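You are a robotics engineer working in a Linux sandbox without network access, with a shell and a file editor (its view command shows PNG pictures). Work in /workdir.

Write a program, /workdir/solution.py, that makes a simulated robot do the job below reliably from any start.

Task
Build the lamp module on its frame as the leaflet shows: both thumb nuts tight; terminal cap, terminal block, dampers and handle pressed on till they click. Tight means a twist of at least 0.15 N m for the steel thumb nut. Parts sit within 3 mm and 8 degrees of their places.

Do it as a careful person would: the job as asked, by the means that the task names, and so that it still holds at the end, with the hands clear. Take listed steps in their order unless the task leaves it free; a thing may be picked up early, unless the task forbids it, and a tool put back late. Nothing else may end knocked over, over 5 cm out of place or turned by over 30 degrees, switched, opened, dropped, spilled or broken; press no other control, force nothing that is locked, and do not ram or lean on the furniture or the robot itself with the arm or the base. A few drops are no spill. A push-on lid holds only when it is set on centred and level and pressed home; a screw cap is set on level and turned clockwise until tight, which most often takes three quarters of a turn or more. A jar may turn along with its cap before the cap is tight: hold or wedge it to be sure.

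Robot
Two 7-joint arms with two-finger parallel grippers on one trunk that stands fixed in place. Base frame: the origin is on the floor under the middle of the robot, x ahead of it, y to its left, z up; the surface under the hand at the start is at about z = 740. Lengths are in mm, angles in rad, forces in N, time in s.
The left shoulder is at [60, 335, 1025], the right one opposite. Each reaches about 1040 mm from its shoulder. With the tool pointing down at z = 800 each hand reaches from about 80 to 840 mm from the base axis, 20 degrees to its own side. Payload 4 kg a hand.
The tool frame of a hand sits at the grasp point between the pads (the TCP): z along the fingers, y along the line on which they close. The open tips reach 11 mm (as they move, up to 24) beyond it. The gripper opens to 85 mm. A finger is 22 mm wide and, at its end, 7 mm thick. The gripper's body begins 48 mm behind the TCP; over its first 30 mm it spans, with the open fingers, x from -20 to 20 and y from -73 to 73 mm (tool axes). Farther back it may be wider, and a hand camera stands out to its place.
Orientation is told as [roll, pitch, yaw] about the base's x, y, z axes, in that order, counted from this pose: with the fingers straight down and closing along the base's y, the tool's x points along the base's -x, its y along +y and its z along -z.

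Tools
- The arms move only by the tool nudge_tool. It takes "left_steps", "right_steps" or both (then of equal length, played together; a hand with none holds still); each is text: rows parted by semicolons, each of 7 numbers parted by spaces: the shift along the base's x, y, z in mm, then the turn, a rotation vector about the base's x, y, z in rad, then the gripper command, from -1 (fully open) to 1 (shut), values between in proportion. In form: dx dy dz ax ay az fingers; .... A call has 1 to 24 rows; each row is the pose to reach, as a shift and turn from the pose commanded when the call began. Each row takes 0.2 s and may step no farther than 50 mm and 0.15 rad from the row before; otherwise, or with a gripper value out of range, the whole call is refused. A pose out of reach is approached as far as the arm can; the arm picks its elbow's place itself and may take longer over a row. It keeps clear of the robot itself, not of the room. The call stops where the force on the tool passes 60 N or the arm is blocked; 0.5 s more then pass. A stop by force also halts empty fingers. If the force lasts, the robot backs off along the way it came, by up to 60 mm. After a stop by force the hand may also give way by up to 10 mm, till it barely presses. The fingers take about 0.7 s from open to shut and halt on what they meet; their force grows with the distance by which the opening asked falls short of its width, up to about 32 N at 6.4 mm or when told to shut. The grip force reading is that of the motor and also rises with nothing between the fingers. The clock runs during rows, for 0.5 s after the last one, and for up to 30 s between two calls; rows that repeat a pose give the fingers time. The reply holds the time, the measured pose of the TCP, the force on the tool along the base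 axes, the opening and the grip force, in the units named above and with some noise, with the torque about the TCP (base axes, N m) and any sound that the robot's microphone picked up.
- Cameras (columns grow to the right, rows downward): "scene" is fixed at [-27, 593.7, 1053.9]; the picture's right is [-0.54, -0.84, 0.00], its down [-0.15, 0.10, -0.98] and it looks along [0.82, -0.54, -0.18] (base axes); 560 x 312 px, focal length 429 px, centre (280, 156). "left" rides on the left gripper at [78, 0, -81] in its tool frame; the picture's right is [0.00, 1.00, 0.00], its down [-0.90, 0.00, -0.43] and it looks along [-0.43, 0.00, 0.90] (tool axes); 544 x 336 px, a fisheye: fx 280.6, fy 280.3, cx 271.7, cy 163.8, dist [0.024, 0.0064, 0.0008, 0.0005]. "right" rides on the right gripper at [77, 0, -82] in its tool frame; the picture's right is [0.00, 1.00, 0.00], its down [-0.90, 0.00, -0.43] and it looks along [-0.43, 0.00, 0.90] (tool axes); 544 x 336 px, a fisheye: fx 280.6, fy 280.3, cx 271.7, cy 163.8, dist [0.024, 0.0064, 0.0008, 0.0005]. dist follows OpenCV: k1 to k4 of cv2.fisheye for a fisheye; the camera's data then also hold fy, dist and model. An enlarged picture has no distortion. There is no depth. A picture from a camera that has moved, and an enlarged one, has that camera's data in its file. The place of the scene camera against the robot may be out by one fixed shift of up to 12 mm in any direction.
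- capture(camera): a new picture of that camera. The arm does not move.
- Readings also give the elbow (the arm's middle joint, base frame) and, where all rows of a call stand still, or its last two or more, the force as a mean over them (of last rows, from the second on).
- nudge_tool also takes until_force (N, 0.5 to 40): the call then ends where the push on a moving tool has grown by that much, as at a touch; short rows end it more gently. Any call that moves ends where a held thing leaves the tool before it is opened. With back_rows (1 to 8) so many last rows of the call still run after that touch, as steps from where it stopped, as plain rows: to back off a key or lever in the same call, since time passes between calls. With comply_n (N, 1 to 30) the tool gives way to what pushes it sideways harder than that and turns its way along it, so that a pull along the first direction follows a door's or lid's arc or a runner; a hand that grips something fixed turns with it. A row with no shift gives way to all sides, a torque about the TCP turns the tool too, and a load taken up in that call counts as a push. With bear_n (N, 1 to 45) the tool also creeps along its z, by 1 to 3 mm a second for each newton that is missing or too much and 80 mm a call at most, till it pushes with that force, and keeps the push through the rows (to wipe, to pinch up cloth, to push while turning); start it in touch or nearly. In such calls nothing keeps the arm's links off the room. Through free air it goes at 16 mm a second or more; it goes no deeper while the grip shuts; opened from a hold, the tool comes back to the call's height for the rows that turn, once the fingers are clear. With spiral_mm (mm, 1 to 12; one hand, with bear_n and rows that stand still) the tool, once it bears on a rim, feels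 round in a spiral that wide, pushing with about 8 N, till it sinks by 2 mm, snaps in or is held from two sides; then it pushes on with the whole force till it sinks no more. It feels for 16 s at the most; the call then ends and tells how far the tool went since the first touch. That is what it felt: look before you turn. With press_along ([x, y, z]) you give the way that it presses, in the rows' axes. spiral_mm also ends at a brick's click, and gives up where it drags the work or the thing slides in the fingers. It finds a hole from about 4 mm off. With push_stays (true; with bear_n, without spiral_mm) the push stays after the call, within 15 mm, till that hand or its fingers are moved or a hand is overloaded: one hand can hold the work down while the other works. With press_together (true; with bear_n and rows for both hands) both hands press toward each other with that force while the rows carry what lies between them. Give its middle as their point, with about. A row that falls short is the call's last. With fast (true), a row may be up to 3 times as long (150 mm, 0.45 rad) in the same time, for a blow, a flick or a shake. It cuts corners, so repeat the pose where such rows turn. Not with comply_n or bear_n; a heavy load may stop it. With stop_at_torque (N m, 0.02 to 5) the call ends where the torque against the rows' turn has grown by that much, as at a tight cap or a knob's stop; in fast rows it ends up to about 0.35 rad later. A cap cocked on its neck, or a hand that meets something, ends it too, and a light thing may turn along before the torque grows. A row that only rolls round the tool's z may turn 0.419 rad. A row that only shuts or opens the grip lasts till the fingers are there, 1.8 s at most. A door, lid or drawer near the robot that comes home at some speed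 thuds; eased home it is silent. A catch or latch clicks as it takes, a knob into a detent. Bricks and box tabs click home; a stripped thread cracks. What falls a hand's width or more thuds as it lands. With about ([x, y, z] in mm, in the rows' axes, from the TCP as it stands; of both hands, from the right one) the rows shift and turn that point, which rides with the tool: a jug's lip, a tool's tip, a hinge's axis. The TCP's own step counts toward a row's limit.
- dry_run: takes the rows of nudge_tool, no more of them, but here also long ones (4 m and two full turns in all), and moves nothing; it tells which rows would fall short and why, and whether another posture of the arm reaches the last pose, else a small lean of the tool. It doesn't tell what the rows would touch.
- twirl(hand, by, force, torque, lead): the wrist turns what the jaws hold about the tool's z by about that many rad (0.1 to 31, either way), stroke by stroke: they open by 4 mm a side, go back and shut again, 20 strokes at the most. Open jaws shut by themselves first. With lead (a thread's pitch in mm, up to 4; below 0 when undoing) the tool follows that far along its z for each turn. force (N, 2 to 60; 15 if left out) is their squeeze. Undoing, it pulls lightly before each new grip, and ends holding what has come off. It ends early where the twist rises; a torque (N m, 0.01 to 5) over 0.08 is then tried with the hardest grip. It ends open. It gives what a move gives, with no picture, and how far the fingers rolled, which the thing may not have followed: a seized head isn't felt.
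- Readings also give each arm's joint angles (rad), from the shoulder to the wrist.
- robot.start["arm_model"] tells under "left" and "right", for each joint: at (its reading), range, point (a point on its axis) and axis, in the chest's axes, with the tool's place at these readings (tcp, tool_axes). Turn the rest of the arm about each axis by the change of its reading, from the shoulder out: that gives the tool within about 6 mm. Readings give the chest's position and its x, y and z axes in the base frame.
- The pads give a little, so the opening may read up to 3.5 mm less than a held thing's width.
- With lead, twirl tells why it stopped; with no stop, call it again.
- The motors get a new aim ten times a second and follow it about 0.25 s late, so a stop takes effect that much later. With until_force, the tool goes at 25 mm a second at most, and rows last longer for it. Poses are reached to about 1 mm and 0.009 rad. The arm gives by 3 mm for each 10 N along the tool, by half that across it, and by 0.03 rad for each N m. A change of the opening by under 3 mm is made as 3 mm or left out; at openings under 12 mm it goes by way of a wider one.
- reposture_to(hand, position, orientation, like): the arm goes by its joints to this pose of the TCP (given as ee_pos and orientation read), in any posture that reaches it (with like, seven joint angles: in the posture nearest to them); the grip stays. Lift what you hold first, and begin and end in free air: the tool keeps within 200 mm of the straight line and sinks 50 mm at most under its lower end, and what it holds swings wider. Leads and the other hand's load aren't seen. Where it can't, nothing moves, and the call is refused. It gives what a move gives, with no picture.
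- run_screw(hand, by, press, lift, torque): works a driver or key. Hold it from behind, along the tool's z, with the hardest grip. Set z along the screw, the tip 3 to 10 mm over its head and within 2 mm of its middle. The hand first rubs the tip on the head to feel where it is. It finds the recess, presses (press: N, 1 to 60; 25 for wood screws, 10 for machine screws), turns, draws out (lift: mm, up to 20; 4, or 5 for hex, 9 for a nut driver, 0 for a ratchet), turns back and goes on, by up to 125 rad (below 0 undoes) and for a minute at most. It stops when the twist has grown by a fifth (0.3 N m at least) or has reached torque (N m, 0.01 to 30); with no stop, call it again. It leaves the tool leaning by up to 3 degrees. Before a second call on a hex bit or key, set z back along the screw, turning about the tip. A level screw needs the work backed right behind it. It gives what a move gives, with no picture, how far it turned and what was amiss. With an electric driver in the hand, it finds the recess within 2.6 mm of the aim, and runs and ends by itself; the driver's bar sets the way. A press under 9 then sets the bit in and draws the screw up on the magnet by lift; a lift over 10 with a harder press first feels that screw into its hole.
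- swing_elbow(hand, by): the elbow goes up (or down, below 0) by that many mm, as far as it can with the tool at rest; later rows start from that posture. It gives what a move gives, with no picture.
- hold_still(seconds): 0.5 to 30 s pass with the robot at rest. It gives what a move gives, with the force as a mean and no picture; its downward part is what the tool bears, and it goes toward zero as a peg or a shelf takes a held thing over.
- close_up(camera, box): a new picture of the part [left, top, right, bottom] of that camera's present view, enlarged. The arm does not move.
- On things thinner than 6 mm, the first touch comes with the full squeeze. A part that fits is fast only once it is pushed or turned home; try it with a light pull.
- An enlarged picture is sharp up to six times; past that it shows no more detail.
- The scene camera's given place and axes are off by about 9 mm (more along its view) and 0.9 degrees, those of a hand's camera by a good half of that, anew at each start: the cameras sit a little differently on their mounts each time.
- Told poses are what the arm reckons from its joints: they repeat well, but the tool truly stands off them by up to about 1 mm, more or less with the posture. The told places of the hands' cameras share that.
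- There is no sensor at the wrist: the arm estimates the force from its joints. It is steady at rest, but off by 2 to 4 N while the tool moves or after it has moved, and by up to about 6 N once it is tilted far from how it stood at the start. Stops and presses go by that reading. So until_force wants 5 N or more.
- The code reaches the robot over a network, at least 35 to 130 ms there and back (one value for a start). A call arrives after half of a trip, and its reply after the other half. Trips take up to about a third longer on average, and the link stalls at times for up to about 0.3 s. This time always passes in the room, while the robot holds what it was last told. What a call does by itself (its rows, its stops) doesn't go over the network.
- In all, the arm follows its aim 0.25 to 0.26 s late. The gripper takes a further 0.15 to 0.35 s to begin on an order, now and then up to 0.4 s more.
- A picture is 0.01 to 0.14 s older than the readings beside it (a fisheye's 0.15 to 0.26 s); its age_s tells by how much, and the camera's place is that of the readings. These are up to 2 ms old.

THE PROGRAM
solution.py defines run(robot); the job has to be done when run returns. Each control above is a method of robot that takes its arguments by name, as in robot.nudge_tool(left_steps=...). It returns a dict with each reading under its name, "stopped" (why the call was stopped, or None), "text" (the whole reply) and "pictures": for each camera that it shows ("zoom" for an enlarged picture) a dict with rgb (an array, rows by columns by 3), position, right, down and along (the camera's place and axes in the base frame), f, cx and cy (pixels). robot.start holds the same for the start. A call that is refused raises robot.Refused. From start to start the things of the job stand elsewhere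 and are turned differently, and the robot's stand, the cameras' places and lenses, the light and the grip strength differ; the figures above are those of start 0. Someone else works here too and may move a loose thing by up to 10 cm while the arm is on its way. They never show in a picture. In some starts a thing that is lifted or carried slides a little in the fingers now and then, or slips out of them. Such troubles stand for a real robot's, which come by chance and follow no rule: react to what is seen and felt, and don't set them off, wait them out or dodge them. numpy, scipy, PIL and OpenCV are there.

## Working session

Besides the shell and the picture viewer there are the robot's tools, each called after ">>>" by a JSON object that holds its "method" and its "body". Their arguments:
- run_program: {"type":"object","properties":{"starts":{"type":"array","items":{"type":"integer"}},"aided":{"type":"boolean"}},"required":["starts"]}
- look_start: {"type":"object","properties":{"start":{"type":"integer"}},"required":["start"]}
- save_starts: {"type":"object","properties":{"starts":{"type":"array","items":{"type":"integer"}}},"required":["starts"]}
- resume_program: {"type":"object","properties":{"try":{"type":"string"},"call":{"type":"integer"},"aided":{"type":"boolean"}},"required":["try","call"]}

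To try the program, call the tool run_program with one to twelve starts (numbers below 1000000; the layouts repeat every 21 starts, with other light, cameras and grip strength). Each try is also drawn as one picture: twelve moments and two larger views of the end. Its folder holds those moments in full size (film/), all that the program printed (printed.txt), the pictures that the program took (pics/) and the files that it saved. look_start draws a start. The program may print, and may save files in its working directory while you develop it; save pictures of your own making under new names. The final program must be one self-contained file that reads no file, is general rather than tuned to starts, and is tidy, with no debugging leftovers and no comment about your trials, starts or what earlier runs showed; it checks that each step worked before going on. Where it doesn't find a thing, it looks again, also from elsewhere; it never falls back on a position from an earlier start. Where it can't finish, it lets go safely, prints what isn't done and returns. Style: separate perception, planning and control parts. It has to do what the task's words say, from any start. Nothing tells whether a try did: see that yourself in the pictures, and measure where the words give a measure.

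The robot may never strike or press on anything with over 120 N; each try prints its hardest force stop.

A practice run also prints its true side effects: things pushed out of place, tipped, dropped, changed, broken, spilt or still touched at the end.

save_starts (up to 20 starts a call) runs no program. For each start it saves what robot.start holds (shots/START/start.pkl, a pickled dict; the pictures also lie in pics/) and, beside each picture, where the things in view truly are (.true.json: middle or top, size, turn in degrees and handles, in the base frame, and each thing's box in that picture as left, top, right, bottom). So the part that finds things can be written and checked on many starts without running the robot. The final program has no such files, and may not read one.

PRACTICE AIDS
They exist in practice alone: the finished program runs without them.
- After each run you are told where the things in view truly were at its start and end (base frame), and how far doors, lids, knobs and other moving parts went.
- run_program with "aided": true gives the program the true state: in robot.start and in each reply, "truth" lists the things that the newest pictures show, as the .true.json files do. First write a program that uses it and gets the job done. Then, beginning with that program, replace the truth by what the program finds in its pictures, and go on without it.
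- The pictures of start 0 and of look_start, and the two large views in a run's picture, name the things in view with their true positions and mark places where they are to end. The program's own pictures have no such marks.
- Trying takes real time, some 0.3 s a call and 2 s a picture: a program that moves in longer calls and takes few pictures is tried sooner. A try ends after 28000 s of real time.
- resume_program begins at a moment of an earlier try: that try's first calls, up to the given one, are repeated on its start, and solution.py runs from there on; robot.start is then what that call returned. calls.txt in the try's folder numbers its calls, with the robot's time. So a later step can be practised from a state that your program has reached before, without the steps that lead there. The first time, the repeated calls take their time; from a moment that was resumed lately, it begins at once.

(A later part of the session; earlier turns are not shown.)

```bash
cd /workdir && ls dev src && wc -l src/*.py && cat src/g_arm.py
```

```text
after 024: reposture_to at start (POSTURE), pinches/plan_freeing fallback added (dev/p4.py tests saved stuck cases; dev/s7.py run n = stray overlay)
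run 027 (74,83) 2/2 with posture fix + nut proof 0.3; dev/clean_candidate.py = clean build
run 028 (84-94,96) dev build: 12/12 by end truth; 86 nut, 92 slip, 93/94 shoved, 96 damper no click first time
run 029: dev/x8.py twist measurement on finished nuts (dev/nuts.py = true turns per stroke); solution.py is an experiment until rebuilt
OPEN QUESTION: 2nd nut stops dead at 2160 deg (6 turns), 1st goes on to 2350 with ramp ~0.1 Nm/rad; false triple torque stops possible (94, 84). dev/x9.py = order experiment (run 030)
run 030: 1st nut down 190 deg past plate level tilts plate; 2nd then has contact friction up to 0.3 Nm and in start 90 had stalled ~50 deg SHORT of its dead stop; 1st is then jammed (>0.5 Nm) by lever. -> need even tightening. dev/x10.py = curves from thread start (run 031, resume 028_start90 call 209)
dev:
ba0.py
ba1.py
build.py
cal1.py
calls.sh
clean_candidate.py
devhooks.py
dfing.py
dframe.py
dframe2.py
dims.py
dparts.py
dparts2.py
dv.py
e1.py
e2.py
e3.py
e4.py
e5.py
ev.py
explib.py
g1.py
g10.py
g11.py
g2.py
g3.py
g4.py
g5.py
g6.py
g7.py
g8.py
g9.py
geo.py
l1.py
lib.py
log.sh
mk.sh
mkx.sh
mont.py
moves.py
nuts.py
p1.py
p2.py
p3.py
p4.py
p5.py
r1.py
retry.py
s1.py
s2.py
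s3.py
s4.py
s5.py
s6.py
s7.py
slides.py
state9.py
sub.py
sum.py
sup.py
t1.py
tr.py
tw.py
unused.py
x1.py
x10.py
x2.py
x3.py
x4.py
x5.py
x8.py
x9.py

src:
a_base.py
b_models.py
b_parts.py
c_view.py
d_find.py
e_recognise.py
e_stray.py
e_xmeasure.py
f_plan.py
g_arm.py
h_job.py
   196 src/a_base.py
   124 src/b_models.py
   149 src/b_parts.py
   198 src/c_view.py
    51 src/d_find.py
   212 src/e_recognise.py
   140 src/e_stray.py
    94 src/e_xmeasure.py
   450 src/f_plan.py
   231 src/g_arm.py
   338 src/h_job.py
  2183 total


# ======================================================================================================
# Control: one arm with its gripper and camera
# ======================================================================================================

TIGHT = 0.25            # N m: the twist asked for, with room for what the reading may be off
POSTURE = [-0.6, 0.45, -0.5, 1.75, 0.25, 1.0, 0.4]      # joint angles at rest: the elbow up and a little outward


def finger_command(gap):
    return float(np.clip(1 - gap / 42.5, -1, 1))


def straight_path(side, start, goal, step):
    """Tool poses along a line, turning the way round that the last joint allows and leaning where reach asks for it."""
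    ends = []
    for tool in (start, goal):
        yaw = middle_yaw(side, tool) + wrist_roll(side, tool)
        ends.append([*tool[:3, 3], *turn_of(tool @ DOWN @ upright(0, 0, 0, -yaw))[:2], yaw])
    change = np.subtract(ends[1], ends[0])
    count = int(max(norm(change[:3]) / step, (norm(change[3:5]) + abs(change[5])) / 0.11)) + 1
    path = [pose(v[:3], (*v[3:5], 0)) @ upright(0, 0, 0, v[5]) @ DOWN for v in np.linspace(*ends, count + 1)[1:]]
    return list(within_reach(side, path, WRIST_REACH + 5)[0])


class Arm:
    CLEAR = TABLE + 135     # at this height of the TCP the empty hand passes over everything

    def __init__(self, robot, side):
        self.robot, self.side = robot, side
        self.lens = robot.start["pictures"][side]
        self.clicks = 0         # how many were heard during its calls
        self.load = None        # the part that it holds, with its pose in the tool's axes
        self.datum = 0.0        # added to told heights, so that the camera sees the bench top at TABLE
        self.levelled = False
        self.in_posture = False
        self._read(robot.start)
        self.fingers = finger_command(self.gap)
        self.told_mount = self.mount = inverse(self.tool) @ told_camera(self.lens)
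        self.settled = True

    def _read(self, reply):
        turn = Rotation.from_euler("xyz", reply[self.side + "_orientation"]).as_rotvec()
        self.tool = raised(pose(reply[self.side + "_ee_pos"], turn) @ DOWN, self.datum)
        self.gap = reply[self.side + "_finger_gap"]
        self.force = np.array(reply[self.side + "_ft_force"], float)

    @property
    def held(self):
        """The load as it stands in the room."""
        return Thing(self.load.kind, self.tool @ self.load.place)

    def holds(self, width):
        return abs(self.gap + 1 - width) < 3.5

    def call(self, control, **arguments):
        try:
            reply = getattr(self.robot, control)(**arguments)
        except self.robot.Refused as refusal:
            raise Trouble(f"{control} was refused: {refusal}") from refusal
        self.clicks += any(line.startswith("heard") and ("snap" in line or "click" in line) for line in reply["text"].splitlines())
        if control != "close_up":
            self._read(reply)
            self.settled = control == "hold_still"
        return reply

    def play(self, rows, **options):
        """Plays rows of shift, turn and gripper command from where the tool stands."""
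        text = ";".join(" ".join(f"{v:.4f}" for v in row) for row in rows)
        self.fingers = rows[-1][6]
        return self.call("nudge_tool", **{self.side + "_steps": text}, **options)

    def row_to(self, goal):
        return (*(goal[:3, 3] - self.tool[:3, 3]), *turn_of(goal @ inverse(self.tool)), self.fingers)

    def move(self, *goals, step=45, **options):
        """Goes in straight lines through the goals, which have to be reached."""
        path = [self.tool]
        for goal in goals:
            if not np.allclose(goal, path[-1]):
                path += straight_path(self.side, path[-1], goal, step)
                path.append(path[-1])
        for first in range(1, len(path), 24):
            stretch = path[first:first + 24]
            stopped = self.play([self.row_to(goal) for goal in stretch], **options)["stopped"]
            if stopped:
                raise Trouble(f"the {self.side} hand was stopped: {stopped}")
            short = self.row_to(stretch[-1])
            if norm(short[:3]) > 6 or norm(short[3:6]) > 0.1:
                self.in_posture = False
                raise Trouble(f"the {self.side} hand fell short")

    def lift(self, height):
        """Goes straight up, slowly at first, also from a touch."""
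        top, rises = self.tool[2, 3] + height, np.unique(np.minimum([4, 8, 12, 16, 24, *range(40, 400, 25)], height))
        stopped = self.play([(0, 0, rise, 0, 0, 0, self.fingers) for rise in (*rises, height)])["stopped"]
        if stopped and not self.load and "left the tool" in stopped:
            self.lift(top - self.tool[2, 3])
        elif stopped:
            raise Trouble(f"the {self.side} hand was stopped: {stopped}")

    def travel(self, goal, height=CLEAR, step=45, gap=None):
        """Goes up, sets the fingers to that gap, goes across and down."""
        if gap is not None and abs(gap - self.gap) > 0.5:
            self.move(at_least(self.tool, height), step=step)
            self.open_to(gap)
        self.move(at_least(self.tool, height), at_least(goal, height), goal, step=step)

    def park(self):
        """Goes to rest.  Where its posture is in doubt, it goes by its joints into the one that the planning counts on."""
        spot, yaw = [470, 430 * SIDES[self.side], 930], 2.75 * SIDES[self.side]
        if not self.in_posture:
            self.in_posture = True
            self.lift(max(spot[2] - self.tool[2, 3], 4))
            self.call("reposture_to", hand=self.side, position=spot, orientation=[0, 0, yaw], like=POSTURE)
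        elif norm(self.tool[:3, 3] - spot) > 10:
            self.travel(upright(*spot, yaw) @ DOWN)

    def line_up(self, goal):
        """Makes good what friction in the joints left of a move from above, by coming down anew."""
        goal = within_reach(self.side, goal, WRIST_REACH + 5)[0][0]
        for _ in range(3):
            if norm(self.tool[:2, 3] - goal[:2, 3]) < 0.25 and norm(turn_of(goal @ inverse(self.tool))) < 0.008:
                return
            self.play([self.row_to(raised(goal, up)) for up in (3, 6, 6, 4, 2, 0, 0)])

    def lower(self, depth, force, step=1.0):
        """Goes straight down until it touches with that force."""
        count = min(int(depth / step) + 1, 24)
        return self.play([(0, 0, -depth * (k + 1) / count, 0, 0, 0, self.fingers) for k in range(count)], until_force=force)

    def land(self, depth):
        """Goes straight down to what lies about so far below, until another push gets no farther."""
        near = self.tool[2, 3] - depth + 20
        for _ in range(8):
            height = self.tool[2, 3]
            self.lower(*((height - near, 8, 5) if height > near + 10 else (28, 6, 1.2)))
            if height - self.tool[2, 3] < 2.5:
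                return

    def press(self, most):
        """Presses down from a touch, harder step by step, until a click is heard or the force is `most`; then eases off.

        The outstretched arm gives outward under load, so the aim is led inward to keep the push straight.
        """
        idle, clicks, total = self.force, self.clicks, np.zeros(3)
        outward = wrist_offset(self.side, self.tool)[:2] / norm(wrist_offset(self.side, self.tool)[:2])
        for _ in range(18):
            push = self.force - idle
            if self.clicks > clicks or push[2] > most:
                break
            depth = np.clip(0.8 * (most + 1 - push[2]), 2, 4.5)
            step = np.append(0.35 * push[:2] - 0.25 * depth * outward, -depth)
            if self.play([(*step * share, 0, 0, 0, self.fingers) for share in (0.5, 1, 1, 1)])["stopped"]:
                return
            total += step
        self.play([(*-total * share, 0, 0, 0, self.fingers) for share in np.linspace(0.125, 1, 8)])

    def bear_down(self, force):
        """Presses down and keeps the push until this hand moves again."""
        self.play([(0, 0, 0, 0, 0, 0, self.fingers)] * 6, bear_n=force, press_along=[0, 0, -1], push_stays=True)

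    def stroke(self, axis, grasp, angles, torque=None):
        """One stroke at a nut: back with open fingers, shut, clockwise, open.  Tells whether that torque stopped it."""
        def rows(first, last, step, fingers):
            between = np.linspace(first, last, int(np.ceil(abs(last - first) / step)) + 1)[1:]
            return [(*self.row_to(axis @ upright(0, 0, 0, angle) @ grasp.part_tool)[:6], fingers) for angle in between]

        opened = finger_command(grasp.release_gap)
        back = rows(wrap(yaw_of(self.tool @ DOWN) - yaw_of(axis @ grasp.part_tool @ DOWN)), angles[0], 0.145, opened)
        back.append((*back[-1][:6], 1.0))
        if torque is None:
            turn = rows(*angles, 0.145, 1.0)
            self.play(back + turn + [(*turn[-1][:6], opened)])
            return False
        self.play(back)
        stopped = self.play(rows(*angles, 0.07, 1.0), stop_at_torque=torque)["stopped"]
        self.call("hold_still", seconds=0.5)
        self.open_to(grasp.release_gap)
        return bool(stopped)

    def tighten(self, axis, grasp, angles):
        """Turns a nut on for up to four turns, till the twist stops three strokes running.  Tells whether it did."""
        stops = 0
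        for _ in range(int(8 * np.pi / np.ptp(angles))):
            stops = stops + 1 if self.stroke(axis, grasp, angles, TIGHT) else 0
            if stops == 1:
                self.stroke(axis, grasp, angles)        # as hard as the grip allows
            if stops == 3:
                return True
        return False

    def open_to(self, gap):
        self.play([(0, 0, 0, 0, 0, 0, finger_command(gap))])

    def shut(self):
        self.open_to(0)

    def picture(self, box):
        if not self.settled:
            self.call("hold_still", seconds=0.5)
        return self.call("close_up", camera=self.side, box=[int(round(v)) for v in box])["pictures"]["zoom"]

    def view(self, box):
        return View(self.picture(box), self.told_mount, self.mount, self.gap, self.datum)

    def look_at(self, points, margin):
        """An enlarged view that holds these points with a margin (mm) round them."""
        lens, points = self.lens, apply(inverse(self.tool @ self.mount), points)
        pixels = fisheye_pixels(points, [lens["f"], lens["fy"]], [lens["cx"], lens["cy"]], lens["dist"])
        middle = np.clip((pixels.min(0) + pixels.max(0)) / 2, [100, 45], [444, 290])
        half = np.maximum(np.ptp(pixels, axis=0) / 2 + margin * lens["f"] / norm(points.mean(0)), 45)
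        half = np.maximum(half, 0.6 * half.max())
        return self.view([*np.maximum(middle - half, [50, 0]), *np.minimum(middle + half, [494, 336])])

    def level(self, rise):
        self.datum, self.tool, self.levelled = self.datum + rise, raised(self.tool, rise), True

    def calibrate(self):
        """Finds how the camera sits on the hand.  Returns the support of that fit."""
        shots, told = [], []
        for gap, box in ((17, (202, 170, 342, 320)), (64, (142, 150, 402, 336))):
            self.open_to(gap)
            shots.append((self.picture(box), self.gap))
            told.append(inverse(self.tool) @ told_camera(shots[-1][0]))
        told.append(self.told_mount)
        self.told_mount = pose(np.mean([m[:3, 3] for m in told], 0), np.mean([turn_of(m) for m in told], 0))
        views = [View(picture, self.told_mount, self.told_mount, gap) for picture, gap in shots]
        self.mount, support = fit_mount(views, self.told_mount)
        return support
```

```bash
cd /workdir && cat src/h_job.py
```

```text
# ======================================================================================================
# Control: the job
# ======================================================================================================

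SURVEYS = [[(x, y) for y, row in ((-210, 1), (50, 1), (300, -1)) for x in (570, 690, 810)[::row]],
           [(x, y) for y, row in ((-340, 1), (-90, -1), (170, 1), (430, -1)) for x in (540, 650, 760, 870)[::row]]]
SURVEY_BOX = (122, 0, 422, 175)
ASIDES = [(0, 0), (0, 0), (0, -0.7), (0, 0.7), (0.7, 0), (-0.7, 0),     # tried in turn where a part lands on its guides
          *itertools.product((-0.7, 0.7), repeat=2), (0, -1.4), (0, 1.4), (1.4, 0), (-1.4, 0)]
PITCH = 0.8             # of the studs
FIRM = 51.0             # N: the hardest push on a part
ATTEMPTS = 8


class Job:
    def __init__(self, robot):
        self.arms = {side: Arm(robot, side) for side in SIDES}
        self.bench = Bench()
        self.eyes = Eyes(self.bench)
        self.steps = list(STEPS)        # those still to do
        self.grasp = None               # by which the part in hand is held
        self.clicks_before = 0          # those heard before the present step
        self.surveyed = False
        self.frame_drawn = False

    @property
    def clicks(self):
        return sum(arm.clicks for arm in self.arms.values())

    def take(self, side):
        """The arm that works next; the other one stands aside."""
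        for arm in self.arms.values():
            if arm.side != side:
                arm.park()
        return self.arms[side]

    # ---- getting ready

    def calibrate(self):
        """Finds how each camera sits on its hand, against another background if need be."""
        for arm in self.arms.values():
            arm.park()
            for _ in range(3):
                if arm.calibrate() > 0.7:
                    break
                arm.move(pose(arm.tool[:3, 3], (0, 0, -0.5 * SIDES[arm.side])) @ pose(-arm.tool[:3, 3]) @ arm.tool)

    def look_down(self, spot, distance, side=None):
        """Brings a camera over a spot.  Returns its arm."""
        arm = self.take(side or ("left" if spot[1] > 0 else "right"))
        arm.travel(plan_lookout(arm.side, arm.mount, spot[:2], distance), gap=max(arm.gap, 63))
        return arm

    def inspect(self, lead):
        """Looks round a lead from above and from the sides.  Records the part and returns it, if it is there."""
        spot = np.append(lead.middle[:2], min(lead.middle[2], TABLE + 40))
        room = spot + lead.points - lead.middle
        views = []
        with contextlib.suppress(Trouble):
            views.append(self.look_down(spot, 235).look_at(room, STRAY_REACH + 6))
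            for side, tool in plan_side_views({side: arm.mount for side, arm in self.arms.items()}, spot):
                arm = self.take(side)
                arm.travel(tool, gap=max(arm.gap, 63))
                views.append(arm.look_at(room, STRAY_REACH))
        thing = find_stray(views, lead, self.bench.things()) if len(views) > 1 else None
        if thing:
            self.bench.loose.append(thing)
        return thing

    def survey(self):
        """Looks over the whole bench; for what is missing, again from elsewhere and then from close by."""
        bench, views, kinds = self.bench, [], [kind for kind, _ in self.steps]
        wary = bench.frame is not None
        for spots in SURVEYS:
            views += [self.look_down(spot, 330).view(SURVEY_BOX) for spot in spots]
            bench.recognise(views, kinds, wary)
            if bench.frame and not bench.missing(kinds):
                break
        if not bench.frame:
            raise Trouble("the frame is not found")
        for side in ("right", "left"):
            if side == "left" or not self.arms[side].levelled:
                self.eyes.see_frame(self.look_down(bench.frame.middle, 230, side))
        for kind in bench.missing(kinds):
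            any(self.inspect(lead) for lead in leads_to(kind, bench, views))
        bench.leads, self.surveyed = [], True

    def draw_frame(self):
        """Slides the frame a little, if that brings its seats within better reach."""
        frame, goal = self.bench.frame, plan_frame_place(self.bench)
        plan = goal is not None and plan_transfer(self.bench, frame, goal)
        if plan:
            arm = self.grip(frame, plan)
            self.frame_drawn = True
            arm.move(goal @ inverse(arm.load.place), step=5)
            self.bench.place_frame(self.let_go(arm).place)
            self.eyes.see_frame(arm)
        self.frame_drawn = True

    # ---- handling a part

    def grip(self, thing, plan):
        """Takes hold of a thing.  Returns the arm."""
        arm, self.grasp = self.take(plan.side), plan.grasp
        thing.place = plan.places[0]
        if thing.kind is not FRAME:
            self.bench.doubt(thing)
        arm.travel(raised(plan.tool, 40), gap=self.grasp.open_gap)
        self.eyes.see_before_grip(arm, thing)
        goal = within_reach(arm.side, thing.place @ self.grasp.part_tool)[0][0]
        arm.move(raised(goal, 28))
        arm.move(goal, step=5, until_force=10)
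        arm.shut()
        if not arm.holds(self.grasp.width):
            raise Trouble(f"the fingers did not close on the {thing.kind.name}")
        self.eyes.see_gripped(arm, thing, self.grasp.part_tool)
        arm.load = Thing(thing.kind, inverse(arm.tool) @ thing.place)
        return arm

    def let_go(self, arm):
        """Opens the fingers and takes the hand away.  Returns the thing that it held, where it was let go."""
        thing, arm.load = arm.held, None
        arm.open_to(self.grasp.release_gap)
        arm.lift(44)
        return thing

    def check_load(self, arm, in_the_open=True):
        if not arm.holds(self.grasp.width):
            raise Trouble(f"the {arm.load.kind.name} has slipped from the fingers")
        self.eyes.see_load(arm, in_the_open)

    def carry(self, arm, place):
        """Brings the part in hand over that place, above all that stands on the bench."""
        goal, points = place @ inverse(arm.load.place), np.vstack([arm.load.points, *HAND_BODY])
        height = TABLE + 100 - min((points @ tool[2, :3]).min() for tool in (arm.tool, goal))
        arm.lift(14)
        arm.travel(at_least(goal, height), height, step=25)

    def set_down(self, arm):
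        """Lowers the part in hand till it touches, and lets go.  Returns it as a lead."""
        arm.land(arm.load.kind.lowest(arm.held.place) - TABLE)
        self.bench.doubt(self.let_go(arm))
        return self.bench.leads[0]

    def relay(self, thing):
        """Moves a part that can't be fetched as it lies to a free spot, standing or a step nearer to that."""
        plan = plan_relaying(self.bench, thing) or plan_freeing(self.bench, thing)
        if not plan:
            raise Trouble(f"no way is found to take the {thing.kind.name}")
        arm = self.grip(thing, plan)
        self.carry(arm, plan.places[1])
        self.check_load(arm)
        arm.move(at_least(plan.places[1] @ inverse(arm.load.place), arm.tool[2, 3] - 20), step=10)
        if not self.inspect(self.set_down(arm)):
            raise Trouble(f"the {thing.kind.name} has not stayed where it was put")

    def insert(self, arm, seat, aim):
        """Lowers the part in hand to `aim`, which is in or just above its seat (both in the frame's axes)."""
        kind, frame = arm.load.kind, self.bench.frame
        self.carry(arm, frame.place @ pose((*kind.sidestep, 0)) @ aim)
        self.check_load(arm)
        self.eyes.see_frame(arm)
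        if np.abs(apply(self.grasp.part_tool, arm.load.points) - kind.shape.points).max() > 3:
            plan = plan_setting_in(self.bench, arm.side, arm.load, self.grasp, frame.place @ seat)
            if not plan:
                raise Trouble(f"the {kind.name} lies awkwardly in the hand")
            aim = inverse(frame.place) @ plan.places[0]
        drop = aim[2, 3] - seat[2, 3]
        seat, hover = raised(aim, -drop), max(kind.entry, drop) + 3
        beside = raised(frame.place @ pose((*kind.sidestep, 0)) @ seat @ inverse(arm.load.place), hover)
        arm.travel(raised(beside, 22), arm.tool[2, 3], step=25)
        arm.move(beside, raised(frame.place @ seat @ inverse(arm.load.place), hover), step=5, until_force=10)
        as_carried = arm.load.place
        for aside in ASIDES:
            arm.load.place = as_carried
            self.check_load(arm, in_the_open=False)
            goal = self.eyes.see_seat(arm, seat)
            arm.line_up(raised(goal @ pose((*aside, 0)) @ inverse(arm.load.place), hover))
            arm.lower(hover - drop if drop > 1 else hover + 8, 8)
            if arm.held.error(goal)[1] < drop + kind.hold_above:
                return
            arm.move(raised(goal @ inverse(arm.load.place), hover + 4), raised(goal @ inverse(arm.load.place), hover), step=4)
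        raise Trouble(f"the {kind.name} does not go into its seat")

    def choose_part(self, kind, seat):
        """The handiest part of this kind and the plan to fetch it; one that lies badly is first stood up."""
        for _ in range(6):
            things = [thing for thing in self.bench.loose if thing.kind is kind]
            things = [thing for thing in things if overlaps(thing, self.bench.frame)] or things
            if not things:
                raise Trouble(f"no {kind.name} is seen")
            plans = [(plan, thing) for thing in things if tilt_of(thing.place) < 0.4
                     for plan in [plan_transfer(self.bench, thing, self.bench.frame.place @ seat)] if plan]
            if plans:
                return min(plans, key=lambda pair: pair[0].cost)
            self.relay(things[0])
        raise Trouble(f"the {kind.name} does not come to stand")

    def bring(self, kind, seat):
        """Fetches a part of this kind and lets it go in its seat.  Returns the arm and the part."""
        plan, thing = self.choose_part(kind, seat)
        aim = inverse(self.bench.frame.place) @ plan.places[1]
        arm = self.grip(thing, plan)
        self.insert(arm, seat, aim)
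        self.bench.loose.append(self.let_go(arm))
        return arm, self.bench.loose[-1]

    # ---- fastening

    def press_home(self, arm, thing, seat):
        """Presses on a part with shut finger tips, harder each time, until it clicks.  Returns the arm that did it."""
        goal = self.bench.frame.place @ seat
        plan = plan_press(self.bench, thing, goal, [arm.side]) or plan_press(self.bench, thing, goal)
        if not plan:
            raise Trouble(f"no way is found to press on the {thing.kind.name}")
        height = thing.place[2, 3] - goal[2, 3]
        arm = self.take(plan.side)
        arm.travel(raised(plan.tool, height + 15), gap=0)
        arm.move(raised(plan.tool, height + 3), step=4, until_force=10)
        arm.line_up(raised(plan.tool, height + 3))
        arm.lower(height + 12, 6)
        arm.press(FIRM)
        arm.lift(max(Arm.CLEAR - arm.tool[2, 3], 30))
        arm.open_to(63)
        return arm

    def screw_down(self, nut, seat):
        """Turns a nut down its stud until it is tight, while the other hand holds the frame."""
        turning, stroke = plan_turning(self.bench, nut)
        holding = turning and plan_holding(self.bench, turning, stroke)
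        if not holding:
            raise Trouble("no way is found to turn the thumb nut")
        holder = self.take(holding.side)
        holder.travel(raised(holding.tool, 15), gap=0)
        holder.lower(22, 6, step=3)
        holder.bear_down(15)
        arm, grasp, heading = self.arms[turning.side], turning.grasp, yaw_of(turning.places[0])
        arm.travel(raised(turning.tool, 40), gap=grasp.release_gap)
        for number in range(8):
            goal = self.eyes.see_in_seat(arm, nut, seat, play=0.15)
            axis, height = upright(*nut.place[:3, 3], heading), nut.place[2, 3] - goal[2, 3]
            if number == 0:
                arm.move(raised(axis @ grasp.part_tool, 20))
                arm.move(axis @ grasp.part_tool, step=5, until_force=10)
            free_strokes = min(int((height - 1.0) / PITCH * 2 * np.pi / np.ptp(stroke)), 10)
            if free_strokes < 2:
                break
            for _ in range(free_strokes):
                arm.stroke(axis, grasp, stroke)
        tight = arm.tighten(axis, grasp, stroke)
        self.eyes.see_in_seat(arm, nut, seat, play=0.15)
        arm.move(axis @ grasp.part_tool)
        arm.lift(44)
        arm.park()
        holder.lift(55)
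        if not tight:
            print("The fingers slip on the thumb nut before its twist is felt for sure.")

    # ---- the steps

    def mount(self, kind, seat):
        """One step of the leaflet, from wherever an earlier attempt left it."""
        goal = self.bench.frame.place @ seat
        thing = next((thing for thing in self.bench.loose if thing.kind is kind and thing.has_entered(goal)), None)
        if thing and (kind.fastening != "loose" or thing.is_seated(goal)):
            arm = self.look_down(self.bench.frame.middle, 230, "left")
        else:
            arm, thing = self.bring(kind, seat)
        if not thing.has_entered(self.eyes.see_in_seat(arm, thing, seat)):
            self.bench.doubt(thing)
            raise Trouble(f"the {kind.name} has not stayed in its seat")
        if kind.fastening == "click":
            self.eyes.see_in_seat(self.press_home(arm, thing, seat), thing, seat)
            if self.clicks == self.clicks_before:
                raise Trouble(f"the {kind.name} has not clicked")
        if kind.fastening == "thread":
            self.screw_down(thing, seat)
        if not thing.is_seated(self.bench.frame.place @ seat):
            raise Trouble(f"the {kind.name} is not down in its seat")
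        self.bench.loose.remove(thing)
        self.bench.built.append((kind, seat))
        self.clicks_before = self.clicks

    def clear_hands(self):
        """After trouble: puts down what is held, and takes both hands up from the work."""
        for arm in sorted(self.arms.values(), key=lambda arm: arm.gap < 2):
            if arm.load and arm.load.kind is not FRAME:
                self.bench.doubt(arm.held)
                arm.shut()
                if arm.gap > 1.5:
                    with contextlib.suppress(Trouble):
                        self.carry(arm, plan_putting_down(self.bench, arm.side, arm.held, arm.load, self.grasp.width))
                    self.set_down(arm)
            arm.load = None
            if arm.tool[2, 3] < Arm.CLEAR - 5:
                if arm.fingers > 0.99 and arm.gap > 1.5:
                    arm.open_to(min(arm.gap + 7, 85))
                arm.lift(Arm.CLEAR - arm.tool[2, 3])
        for arm in self.arms.values():
            if not arm.in_posture:
                arm.park()

    def step(self):
        """Does the next step of the leaflet; first, and after any trouble, it looks over the bench."""
        if not self.surveyed:
            self.clear_hands()
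            self.survey()
        if not self.frame_drawn:
            self.draw_frame()
        self.mount(*self.steps[0])
        self.steps, self.bench.leads = self.steps[1:], []

    def finish(self):
        self.clear_hands()
        for arm in self.arms.values():
            arm.park()

    def persist(self, action):
        """Tries an action until it goes through.  Tells whether it did."""
        for _ in range(ATTEMPTS):
            try:
                action()
                return True
            except Exception as trouble:        # also where a picture leaves the arithmetic nothing to work on
                print(f"Trouble: {trouble}.")
                self.surveyed = False
        return False


def run(robot):
    job = Job(robot)
    going = job.persist(job.calibrate)
    while going and job.steps:
        going = job.persist(job.step)
    job.persist(job.finish)
    print("Not done: " + ", ".join(kind.name for kind, _ in job.steps) if job.steps else "The lamp module is built.")
```

```bash
cd /workdir && cat dev/x10.py && cat dev/tw.py && cat dev/nuts.py && cat dev/devhooks.py && cat dev/build.py dev/mk.sh dev/mkx.sh
```

```text
# dev: twist against true angle, nuts undone and done up in other orders
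PITCH = 1e3
ANGLE = [0.0, 0.0]; LAST = [None, None]; OP = [None]
OPS = [(0, 2500, 8), (0, 2050, 9), (1, 2500, 11), (1, 2100, 10), (0, 2200, 4), (1, 2500, 7), (0, 2500, 4), (0, 2100, 4), (1, 2100, 4)]
def _tighten(self, axis, grasp, angles):
    k, target, most = OP[0]
    def track(r):
        t = [t for t in r.get("truth", []) if "nut" in t["name"] and abs(t["centre"][1] - axis[1, 3]) < 15]
        p = [t["tilt"] for t in r.get("truth", []) if "plate" in t["name"]]
        if t:
            if LAST[k] is not None: ANGLE[k] += (LAST[k] - t[0]["yaw"] + 180) % 360 - 180
            LAST[k] = t[0]["yaw"]
        return p
    tool = lambda a: axis @ upright(0, 0, 0, a) @ grasp.part_tool
    opened = finger_command(grasp.release_gap)
    way = 1 if target > ANGLE[k] else -1
    first, last = angles[::way]
    _log("OP", k, self.side, ANGLE[k], "->", target)
    track(self.call("hold_still", seconds=0.5))
    for _ in range(50):
        if ANGLE[k] < 1960: self.stroke(axis, grasp, angles); track(self.robot.record[-1])
    for _ in range(most):
        now = wrap(yaw_of(self.tool @ DOWN) - yaw_of(tool(0) @ DOWN))
        track(self.play([(*self.row_to(tool(a))[:6], opened) for a in np.linspace(now, first, 13)[1:]]))
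        track(self.play([(0, 0, 0, 0, 0, 0, 1)])); out = ["%d:" % ANGLE[k]]
        steps = np.linspace(first, last, int(round(abs(last - first) / 0.1)) + 1)
        for a, b in zip(steps, steps[1:]):
            r = self.play([(*(tool(b) - tool(a))[:3, 3], 0, 0, b - a, 1)]); p = track(r)
            out.append("%.2f/%d" % (r[self.side + "_ft_torque"][2], ANGLE[k]))
            if way * (ANGLE[k] - target) >= 0: break
        _log("TWIST", *out, "plate", p)
        self.open_to(grasp.release_gap)
        if way * (ANGLE[k] - target) >= 0: break
    return True
Arm.tighten = _tighten
def _run(robot):
    job = Job(robot); job.calibrate(); job.bench.built, job.steps = STEPS[:5], STEPS[5:]
    job.survey()
    nuts = {}
    for OP[0] in OPS:
        k = OP[0][0]
        if k not in nuts:
            arm, nuts[k] = job.bring(*STEPS[5 + k]); job.eyes.see_in_seat(arm, nuts[k], STEPS[5 + k][1])
        job.screw_down(nuts[k], STEPS[5 + k][1])
# tw.py run : twist per stroke from x9/x10 logs
import numpy as np,sys,glob
for l in open(glob.glob('/workdir/runs/%s*/log.txt'%sys.argv[1])[0]):
    if l.startswith('OP'): print('\n'+l.strip(),end=' :: ')
    if l.startswith('TWIST'):
        w=l.split('plate')[0].split()[1:]; a=[int(w[0][:-1])]+[int(x.split('/')[1]) for x in w[1:]]; T=np.array([float(x.split('/')[0]) for x in w[1:]])
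        m=np.abs(np.diff(a))>=4
        print('%d>%d(T%s pk%.2f p%s)'%(a[0],a[-1],'%.2f'%T[m].mean() if m.any() else '-',T[np.abs(T).argmax()],l.split('plate')[1].strip()[1:-1]),end=' ')
# nuts.py rundir... : true turn of the nut being screwed, per stroke (aided runs)
import pickle,sys,re,glob
for d in sorted(sum([glob.glob(f'/workdir/runs/{a}*/') for a in sys.argv[1:]],[])):
    A={int(l.split()[0][1:]):l for l in open(d+'all.txt')}
    T={}; h=open(d+'truths.pkl','rb')
    while True:
        try: n,things=pickle.load(h); T[n]=things
        except EOFError: break
    L=open(d+'log.txt').read()
    marks=[(int(m.group(2)),m.group(1),m.group(3)) for m in re.finditer(r'(SCREW_DOWN|MOUNT|SURVEY) #(\d+)(.*)',L)]+[(10**6,'','')]
    for (a,w,rest),(b,_,_) in zip(marks,marks[1:]):
        if w!='SCREW_DOWN': continue
        y=float(re.search(r'nut\(\S+ (\S+)',rest).group(1)); out=[]; last=None; tot=0
        for n in range(a,min(b,max(A))):
            t=[t for t in T.get(n,[]) if 'nut' in t['name'] and abs(t['centre'][1]-y)<15 and t['centre'][2]>770]
            if not t or n not in A: continue
            yaw=t[0]['yaw']; dy=0 if last is None else (last-yaw+60)%360-60; last=yaw; tot+=dy
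            tag='S' if 'torque grew' in A[n] else 't' if 'stop_at' in A[n] else ''
            if dy or tag: out.append('%d%s'%(dy,tag))
            z=t[0]['centre'][2]
        print(d.split('/')[-2],'total',tot,'z',z if last is not None else None,' '.join(out[-13:]))


# ---- dev only -------------------------------------------------------------------------------------------
import pickle, time, base64, traceback
_N = [0]; _T = [0.0]
def _log(*a):
    with open("log.txt", "a") as f: print(*a, file=f)
def _overlay(name, views, shape, place, others):
    for k, view in enumerate(views):
        t = Trace(view, shape, inverse(view.camera) @ place, view.screens(others), 0.6, 3)
        im = view.rgb.copy()
        for p, q in zip(t.pixels, t.support(np.zeros(len(t.pixels)))):
            x, y = p.round().astype(int); im[y, x] = (255, 0, 0) if q < .4 else (255, 255, 0)
        cv2.imwrite(f"o{_N[0]:04d}_{name}{k or ''}.jpg", im[:, :, ::-1], [cv2.IMWRITE_JPEG_QUALITY, 90])
def _shape_name(shape):
    return ([k[:-6].lower() for k, v in globals().items() if v is shape and k.endswith("_SHAPE")] + ["other"])[0]
def _f(m):
    return "(%.2f %.2f %.2f | %.3f %.3f %.3f)" % (*m[:3, 3], m[0, 2], m[1, 2], yaw_of(m))
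_locate = locate
def locate(views, shape, guess, spread, others=(), search=None, about=None, **k):
    place, support = _locate(views, shape, guess, spread, others, search, about, **k)
    if _LOG_FITS[0]:
        name = _shape_name(shape)
        _log(f"      fit@{_N[0]} {name} {_f(place)} d={(place[:3,3]-guess[:3,3]).round(2)} turn={turn_of(place@inverse(guess)).round(3)} s={support:.2f}")
        _overlay(name, views, shape, place, others)
        pickle.dump(dict(views=[(v.number, v.tool, v.camera, v.gap) for v in views], shape=name, guess=guess, spread=spread, place=place, search=search is not None,
                         others=[(_shape_name(s), p) for s, p in others if _shape_name(s) != "other"], about=about), open("fits.pkl", "ab"))
    return place, support
_LOG_FITS = [True]
_view_init = View.__init__
def _vinit(self, picture, *a):
    _view_init(self, picture, *a); self.number = picture.get("number")
View.__init__ = _vinit
def _brief(v):
    if isinstance(v, Thing): return f"{v.kind.name}{_f(v.place)}"
    if isinstance(v, Kind): return v.name
    if isinstance(v, Arm): return v.side
    if isinstance(v, Plan): return f"plan[{v.side} w{v.grasp.width} tip{apply(v.grasp.part_tool,[0,0,tip_depth(v.grasp.width)]).round(1)} lean{np.arcsin(v.grasp.part_tool[2,0]):.2f} c{v.cost:.1f}]"
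    if isinstance(v, np.ndarray) and v.shape == (4, 4): return _f(v)
    if isinstance(v, (tuple, list)) and len(v) < 5: return "(" + " ".join(map(_brief, v)) + ")"
    if isinstance(v, (float, np.floating)): return "%.2f" % v
    return str(v)[:40] if isinstance(v, (str, int, bool, type(None))) else "."
def _trace(owner, name, indent):
    f = getattr(owner, name)
    def g(self, *a, **k):
        if not name.startswith("see_"): _log(" " * indent + f"{name.upper()} #{_N[0]} t={_T[0]:.0f}", *map(_brief, a))
        try: r = f(self, *a, **k)
        except Trouble as t:
            if not hasattr(t, "seen"): t.seen = 1; _log(f"!! TROUBLE #{_N[0]} in {name}: {t}")
            raise
        if r is not None and not isinstance(r, Arm) and name not in ("bring", "set_down") and not name.startswith("see_"): _log(" " * indent + f"{name} ->", _brief(r))
        if name == "see_in_seat": _log(f"  IN_SEAT #{_N[0]}", a[1].kind.name, _f(inverse(r) @ a[1].place))
        if name == "see_load": _log(f"    load #{_N[0]}", _f(a[0].load.place))
        if name == "grip": _log(f"    load #{_N[0]}", _f(r.load.place))
        return r
    setattr(owner, name, g)
for _n in [n for n in vars(Job) if not n.startswith("_") and n not in ("take", "step", "persist", "look_down", "check_load", "let_go", "carry", "choose_part") and callable(getattr(Job, n))]:
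    _trace(Job, _n, 0 if _n in ("mount", "survey") else 2)
_trace(Arm, "calibrate", 2)
for _n in ("see_in_seat", "see_load"): _trace(Eyes, _n, 2)
_entered = Thing.has_entered
def _he(self, goal):
    r = _entered(self, goal)
    if self.error(goal)[0] < 8: _log("    entered?", r, np.round(self.error(goal), 2))
    return r
Thing.has_entered = _he
_line_up = Arm.line_up
def _lu(self, goal, *a):
    e0 = (self.tool - goal)[:3, 3]; n = _N[0]; _line_up(self, goal, *a)
    _log(f"    line_up {e0.round(2)} -> {(self.tool - goal)[:3, 3].round(2)} {turn_of(goal @ inverse(self.tool)).round(3)} in {_N[0] - n}")
Arm.line_up = _lu
_recognise = Bench.recognise
def _rec(self, views, *a):
    _LOG_FITS[0] = False
    pickle.dump(dict(views=[(v.number, v.tool, v.camera, v.gap) for v in views], built=[(k.name, s) for k, s in self.built]), open(f"survey{_N[0]:04d}.pkl", "wb"))
    r = _recognise(self, views, *a); _LOG_FITS[0] = True
    _log("    seen", "; ".join(f"{t.kind.name.split()[-1]} {t.place[0,3]:.0f},{t.place[1,3]:.0f}" + (f" tilt {tilt_of(t.place):.1f}" if tilt_of(t.place) > .1 else "") for t in self.stands() + self.loose), "missing", [k.name for k in self.missing(a[0])], "leads", [(t.kind.name, t.middle.round().tolist()) for t in self.leads])
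    return r
Bench.recognise = _rec
class _Logged:
    def __init__(self, robot):
        self._r, self.start, self.Refused, self.t0, self.record = robot, dict(robot.start), robot.Refused, time.time(), []
        if "left" not in self.start.get("pictures", {}):
            self.start = dict(robot.hold_still(seconds=0.5), pictures={s: robot.capture(camera=s)["pictures"][s] for s in SIDES})
    def __getattr__(self, name):
        def call(**k):
            reply = getattr(self._r, name)(**k)
            if name == "nudge_tool": self.record = self.record[-30:] + [reply]
            _N[0] += 1; _T[0] = reply.get("t", _T[0])
            for p in reply.get("pictures", {}).values():
                p["number"] = _N[0]
                if name in ("close_up", "capture"):
                    pickle.dump(dict(p, rgb=cv2.imencode(".png", p["rgb"])[1]), open(f"p{_N[0]:04d}.pkl", "wb"))
            if "truth" in reply: pickle.dump((_N[0], reply["truth"]), open("truths.pkl", "ab"))
            if name not in ("close_up", "capture"):
                if name != "hold_still": self.side = "left" if "left_steps" in k or k.get("hand") == "left" else "right"
                side = getattr(self, "side", "left")
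                opts = {a: b for a, b in k.items() if not a.endswith("_steps")}
                extra = [l[:130] for l in reply["text"].split("\n") if not l.startswith(("left_", "right_", "t:", "chest", "truth", "left joints", "right joints"))]
                line = f"#{_N[0]} t={reply['t']} {side[0]} {name[:5]} {opts} pos={reply[side+'_ee_pos']} yaw={reply[side+'_orientation'][2]} F={reply[side+'_ft_force']} T={reply[side+'_ft_torque']} gap={reply[side+'_finger_gap']} {extra}"
                with open("all.txt", "a") as f: print(line, file=f)
                if name != "hold_still" and (extra or reply["stopped"]): _log("      " + line)
            return reply
        return call
RESUME = None
_init = Job.__init__
def _b(self, robot):
    _init(self, robot)
    if RESUME:
        self.bench.built, self.steps, self.frame_drawn = STEPS[:RESUME[0]], STEPS[RESUME[0]:RESUME[1]], RESUME[0] > 0
Job.__init__ = _b
_step = Job.step
def _st(self):
    try: _step(self)
    except Trouble: raise
    except Exception: _log(traceback.format_exc()); raise
Job.step = _st
_find_stray = find_stray
def find_stray(views, lead, things):
    _LOG_FITS[0] = False; t0 = time.time()
    thing = _find_stray(views, lead, things); _LOG_FITS[0] = True
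    pickle.dump(dict(n=_N[0], views=[(v.number, v.tool, v.camera, v.gap) for v in views], lead=(lead.kind.name, lead.place), things=[(t.kind.name, t.place) for t in things],
                     found=thing and thing.place), open("strays.pkl", "ab"))
    _log(f"    stray #{_N[0]} views {len(views)} {time.time() - t0:.0f}s", thing and (apply(thing.place, thing.kind.centre).round(1), np.degrees(tilt_of(thing.place)).round()))
    return thing
_press = Arm.press
def _pr(self, *a):
    self.robot.record = []; idle = self.force; _press(self, *a)
    _log("    press", " ".join("%.0f,%.0f,%.0f" % tuple(np.array(r[self.side + "_ft_force"]) - idle) + "*" * ("heard" in r["text"]) for r in self.robot.record))
Arm.press = _pr
_run = run
def run(robot):
    try: _run(_Logged(robot))
    except Exception: _log(traceback.format_exc()); raise
"""build.py [extra files...]: concatenates src/*.py (+ dev add-ons) into solution.py"""
import sys,glob
s=''.join(open(f).read() for f in sorted(glob.glob('/workdir/src/*.py'))+sys.argv[1:])
open('/workdir/solution.py','w').write(s); compile(s,'solution.py','exec'); print(len(s.split('\n')),'lines')
#!/bin/bash
# mk.sh ["python line"...]: dev build with extra lines appended
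cd /workdir; printf '%s\n' "$@" > /tmp/extra.py; python3 dev/build.py dev/devhooks.py /tmp/extra.py && python3 -c "import solution"
#!/bin/bash
cd /workdir; printf '%s\n' "$@" > /tmp/extra.py; python3 dev/build.py dev/devhooks.py dev/x5.py /tmp/extra.py && python3 -c "import solution"
```

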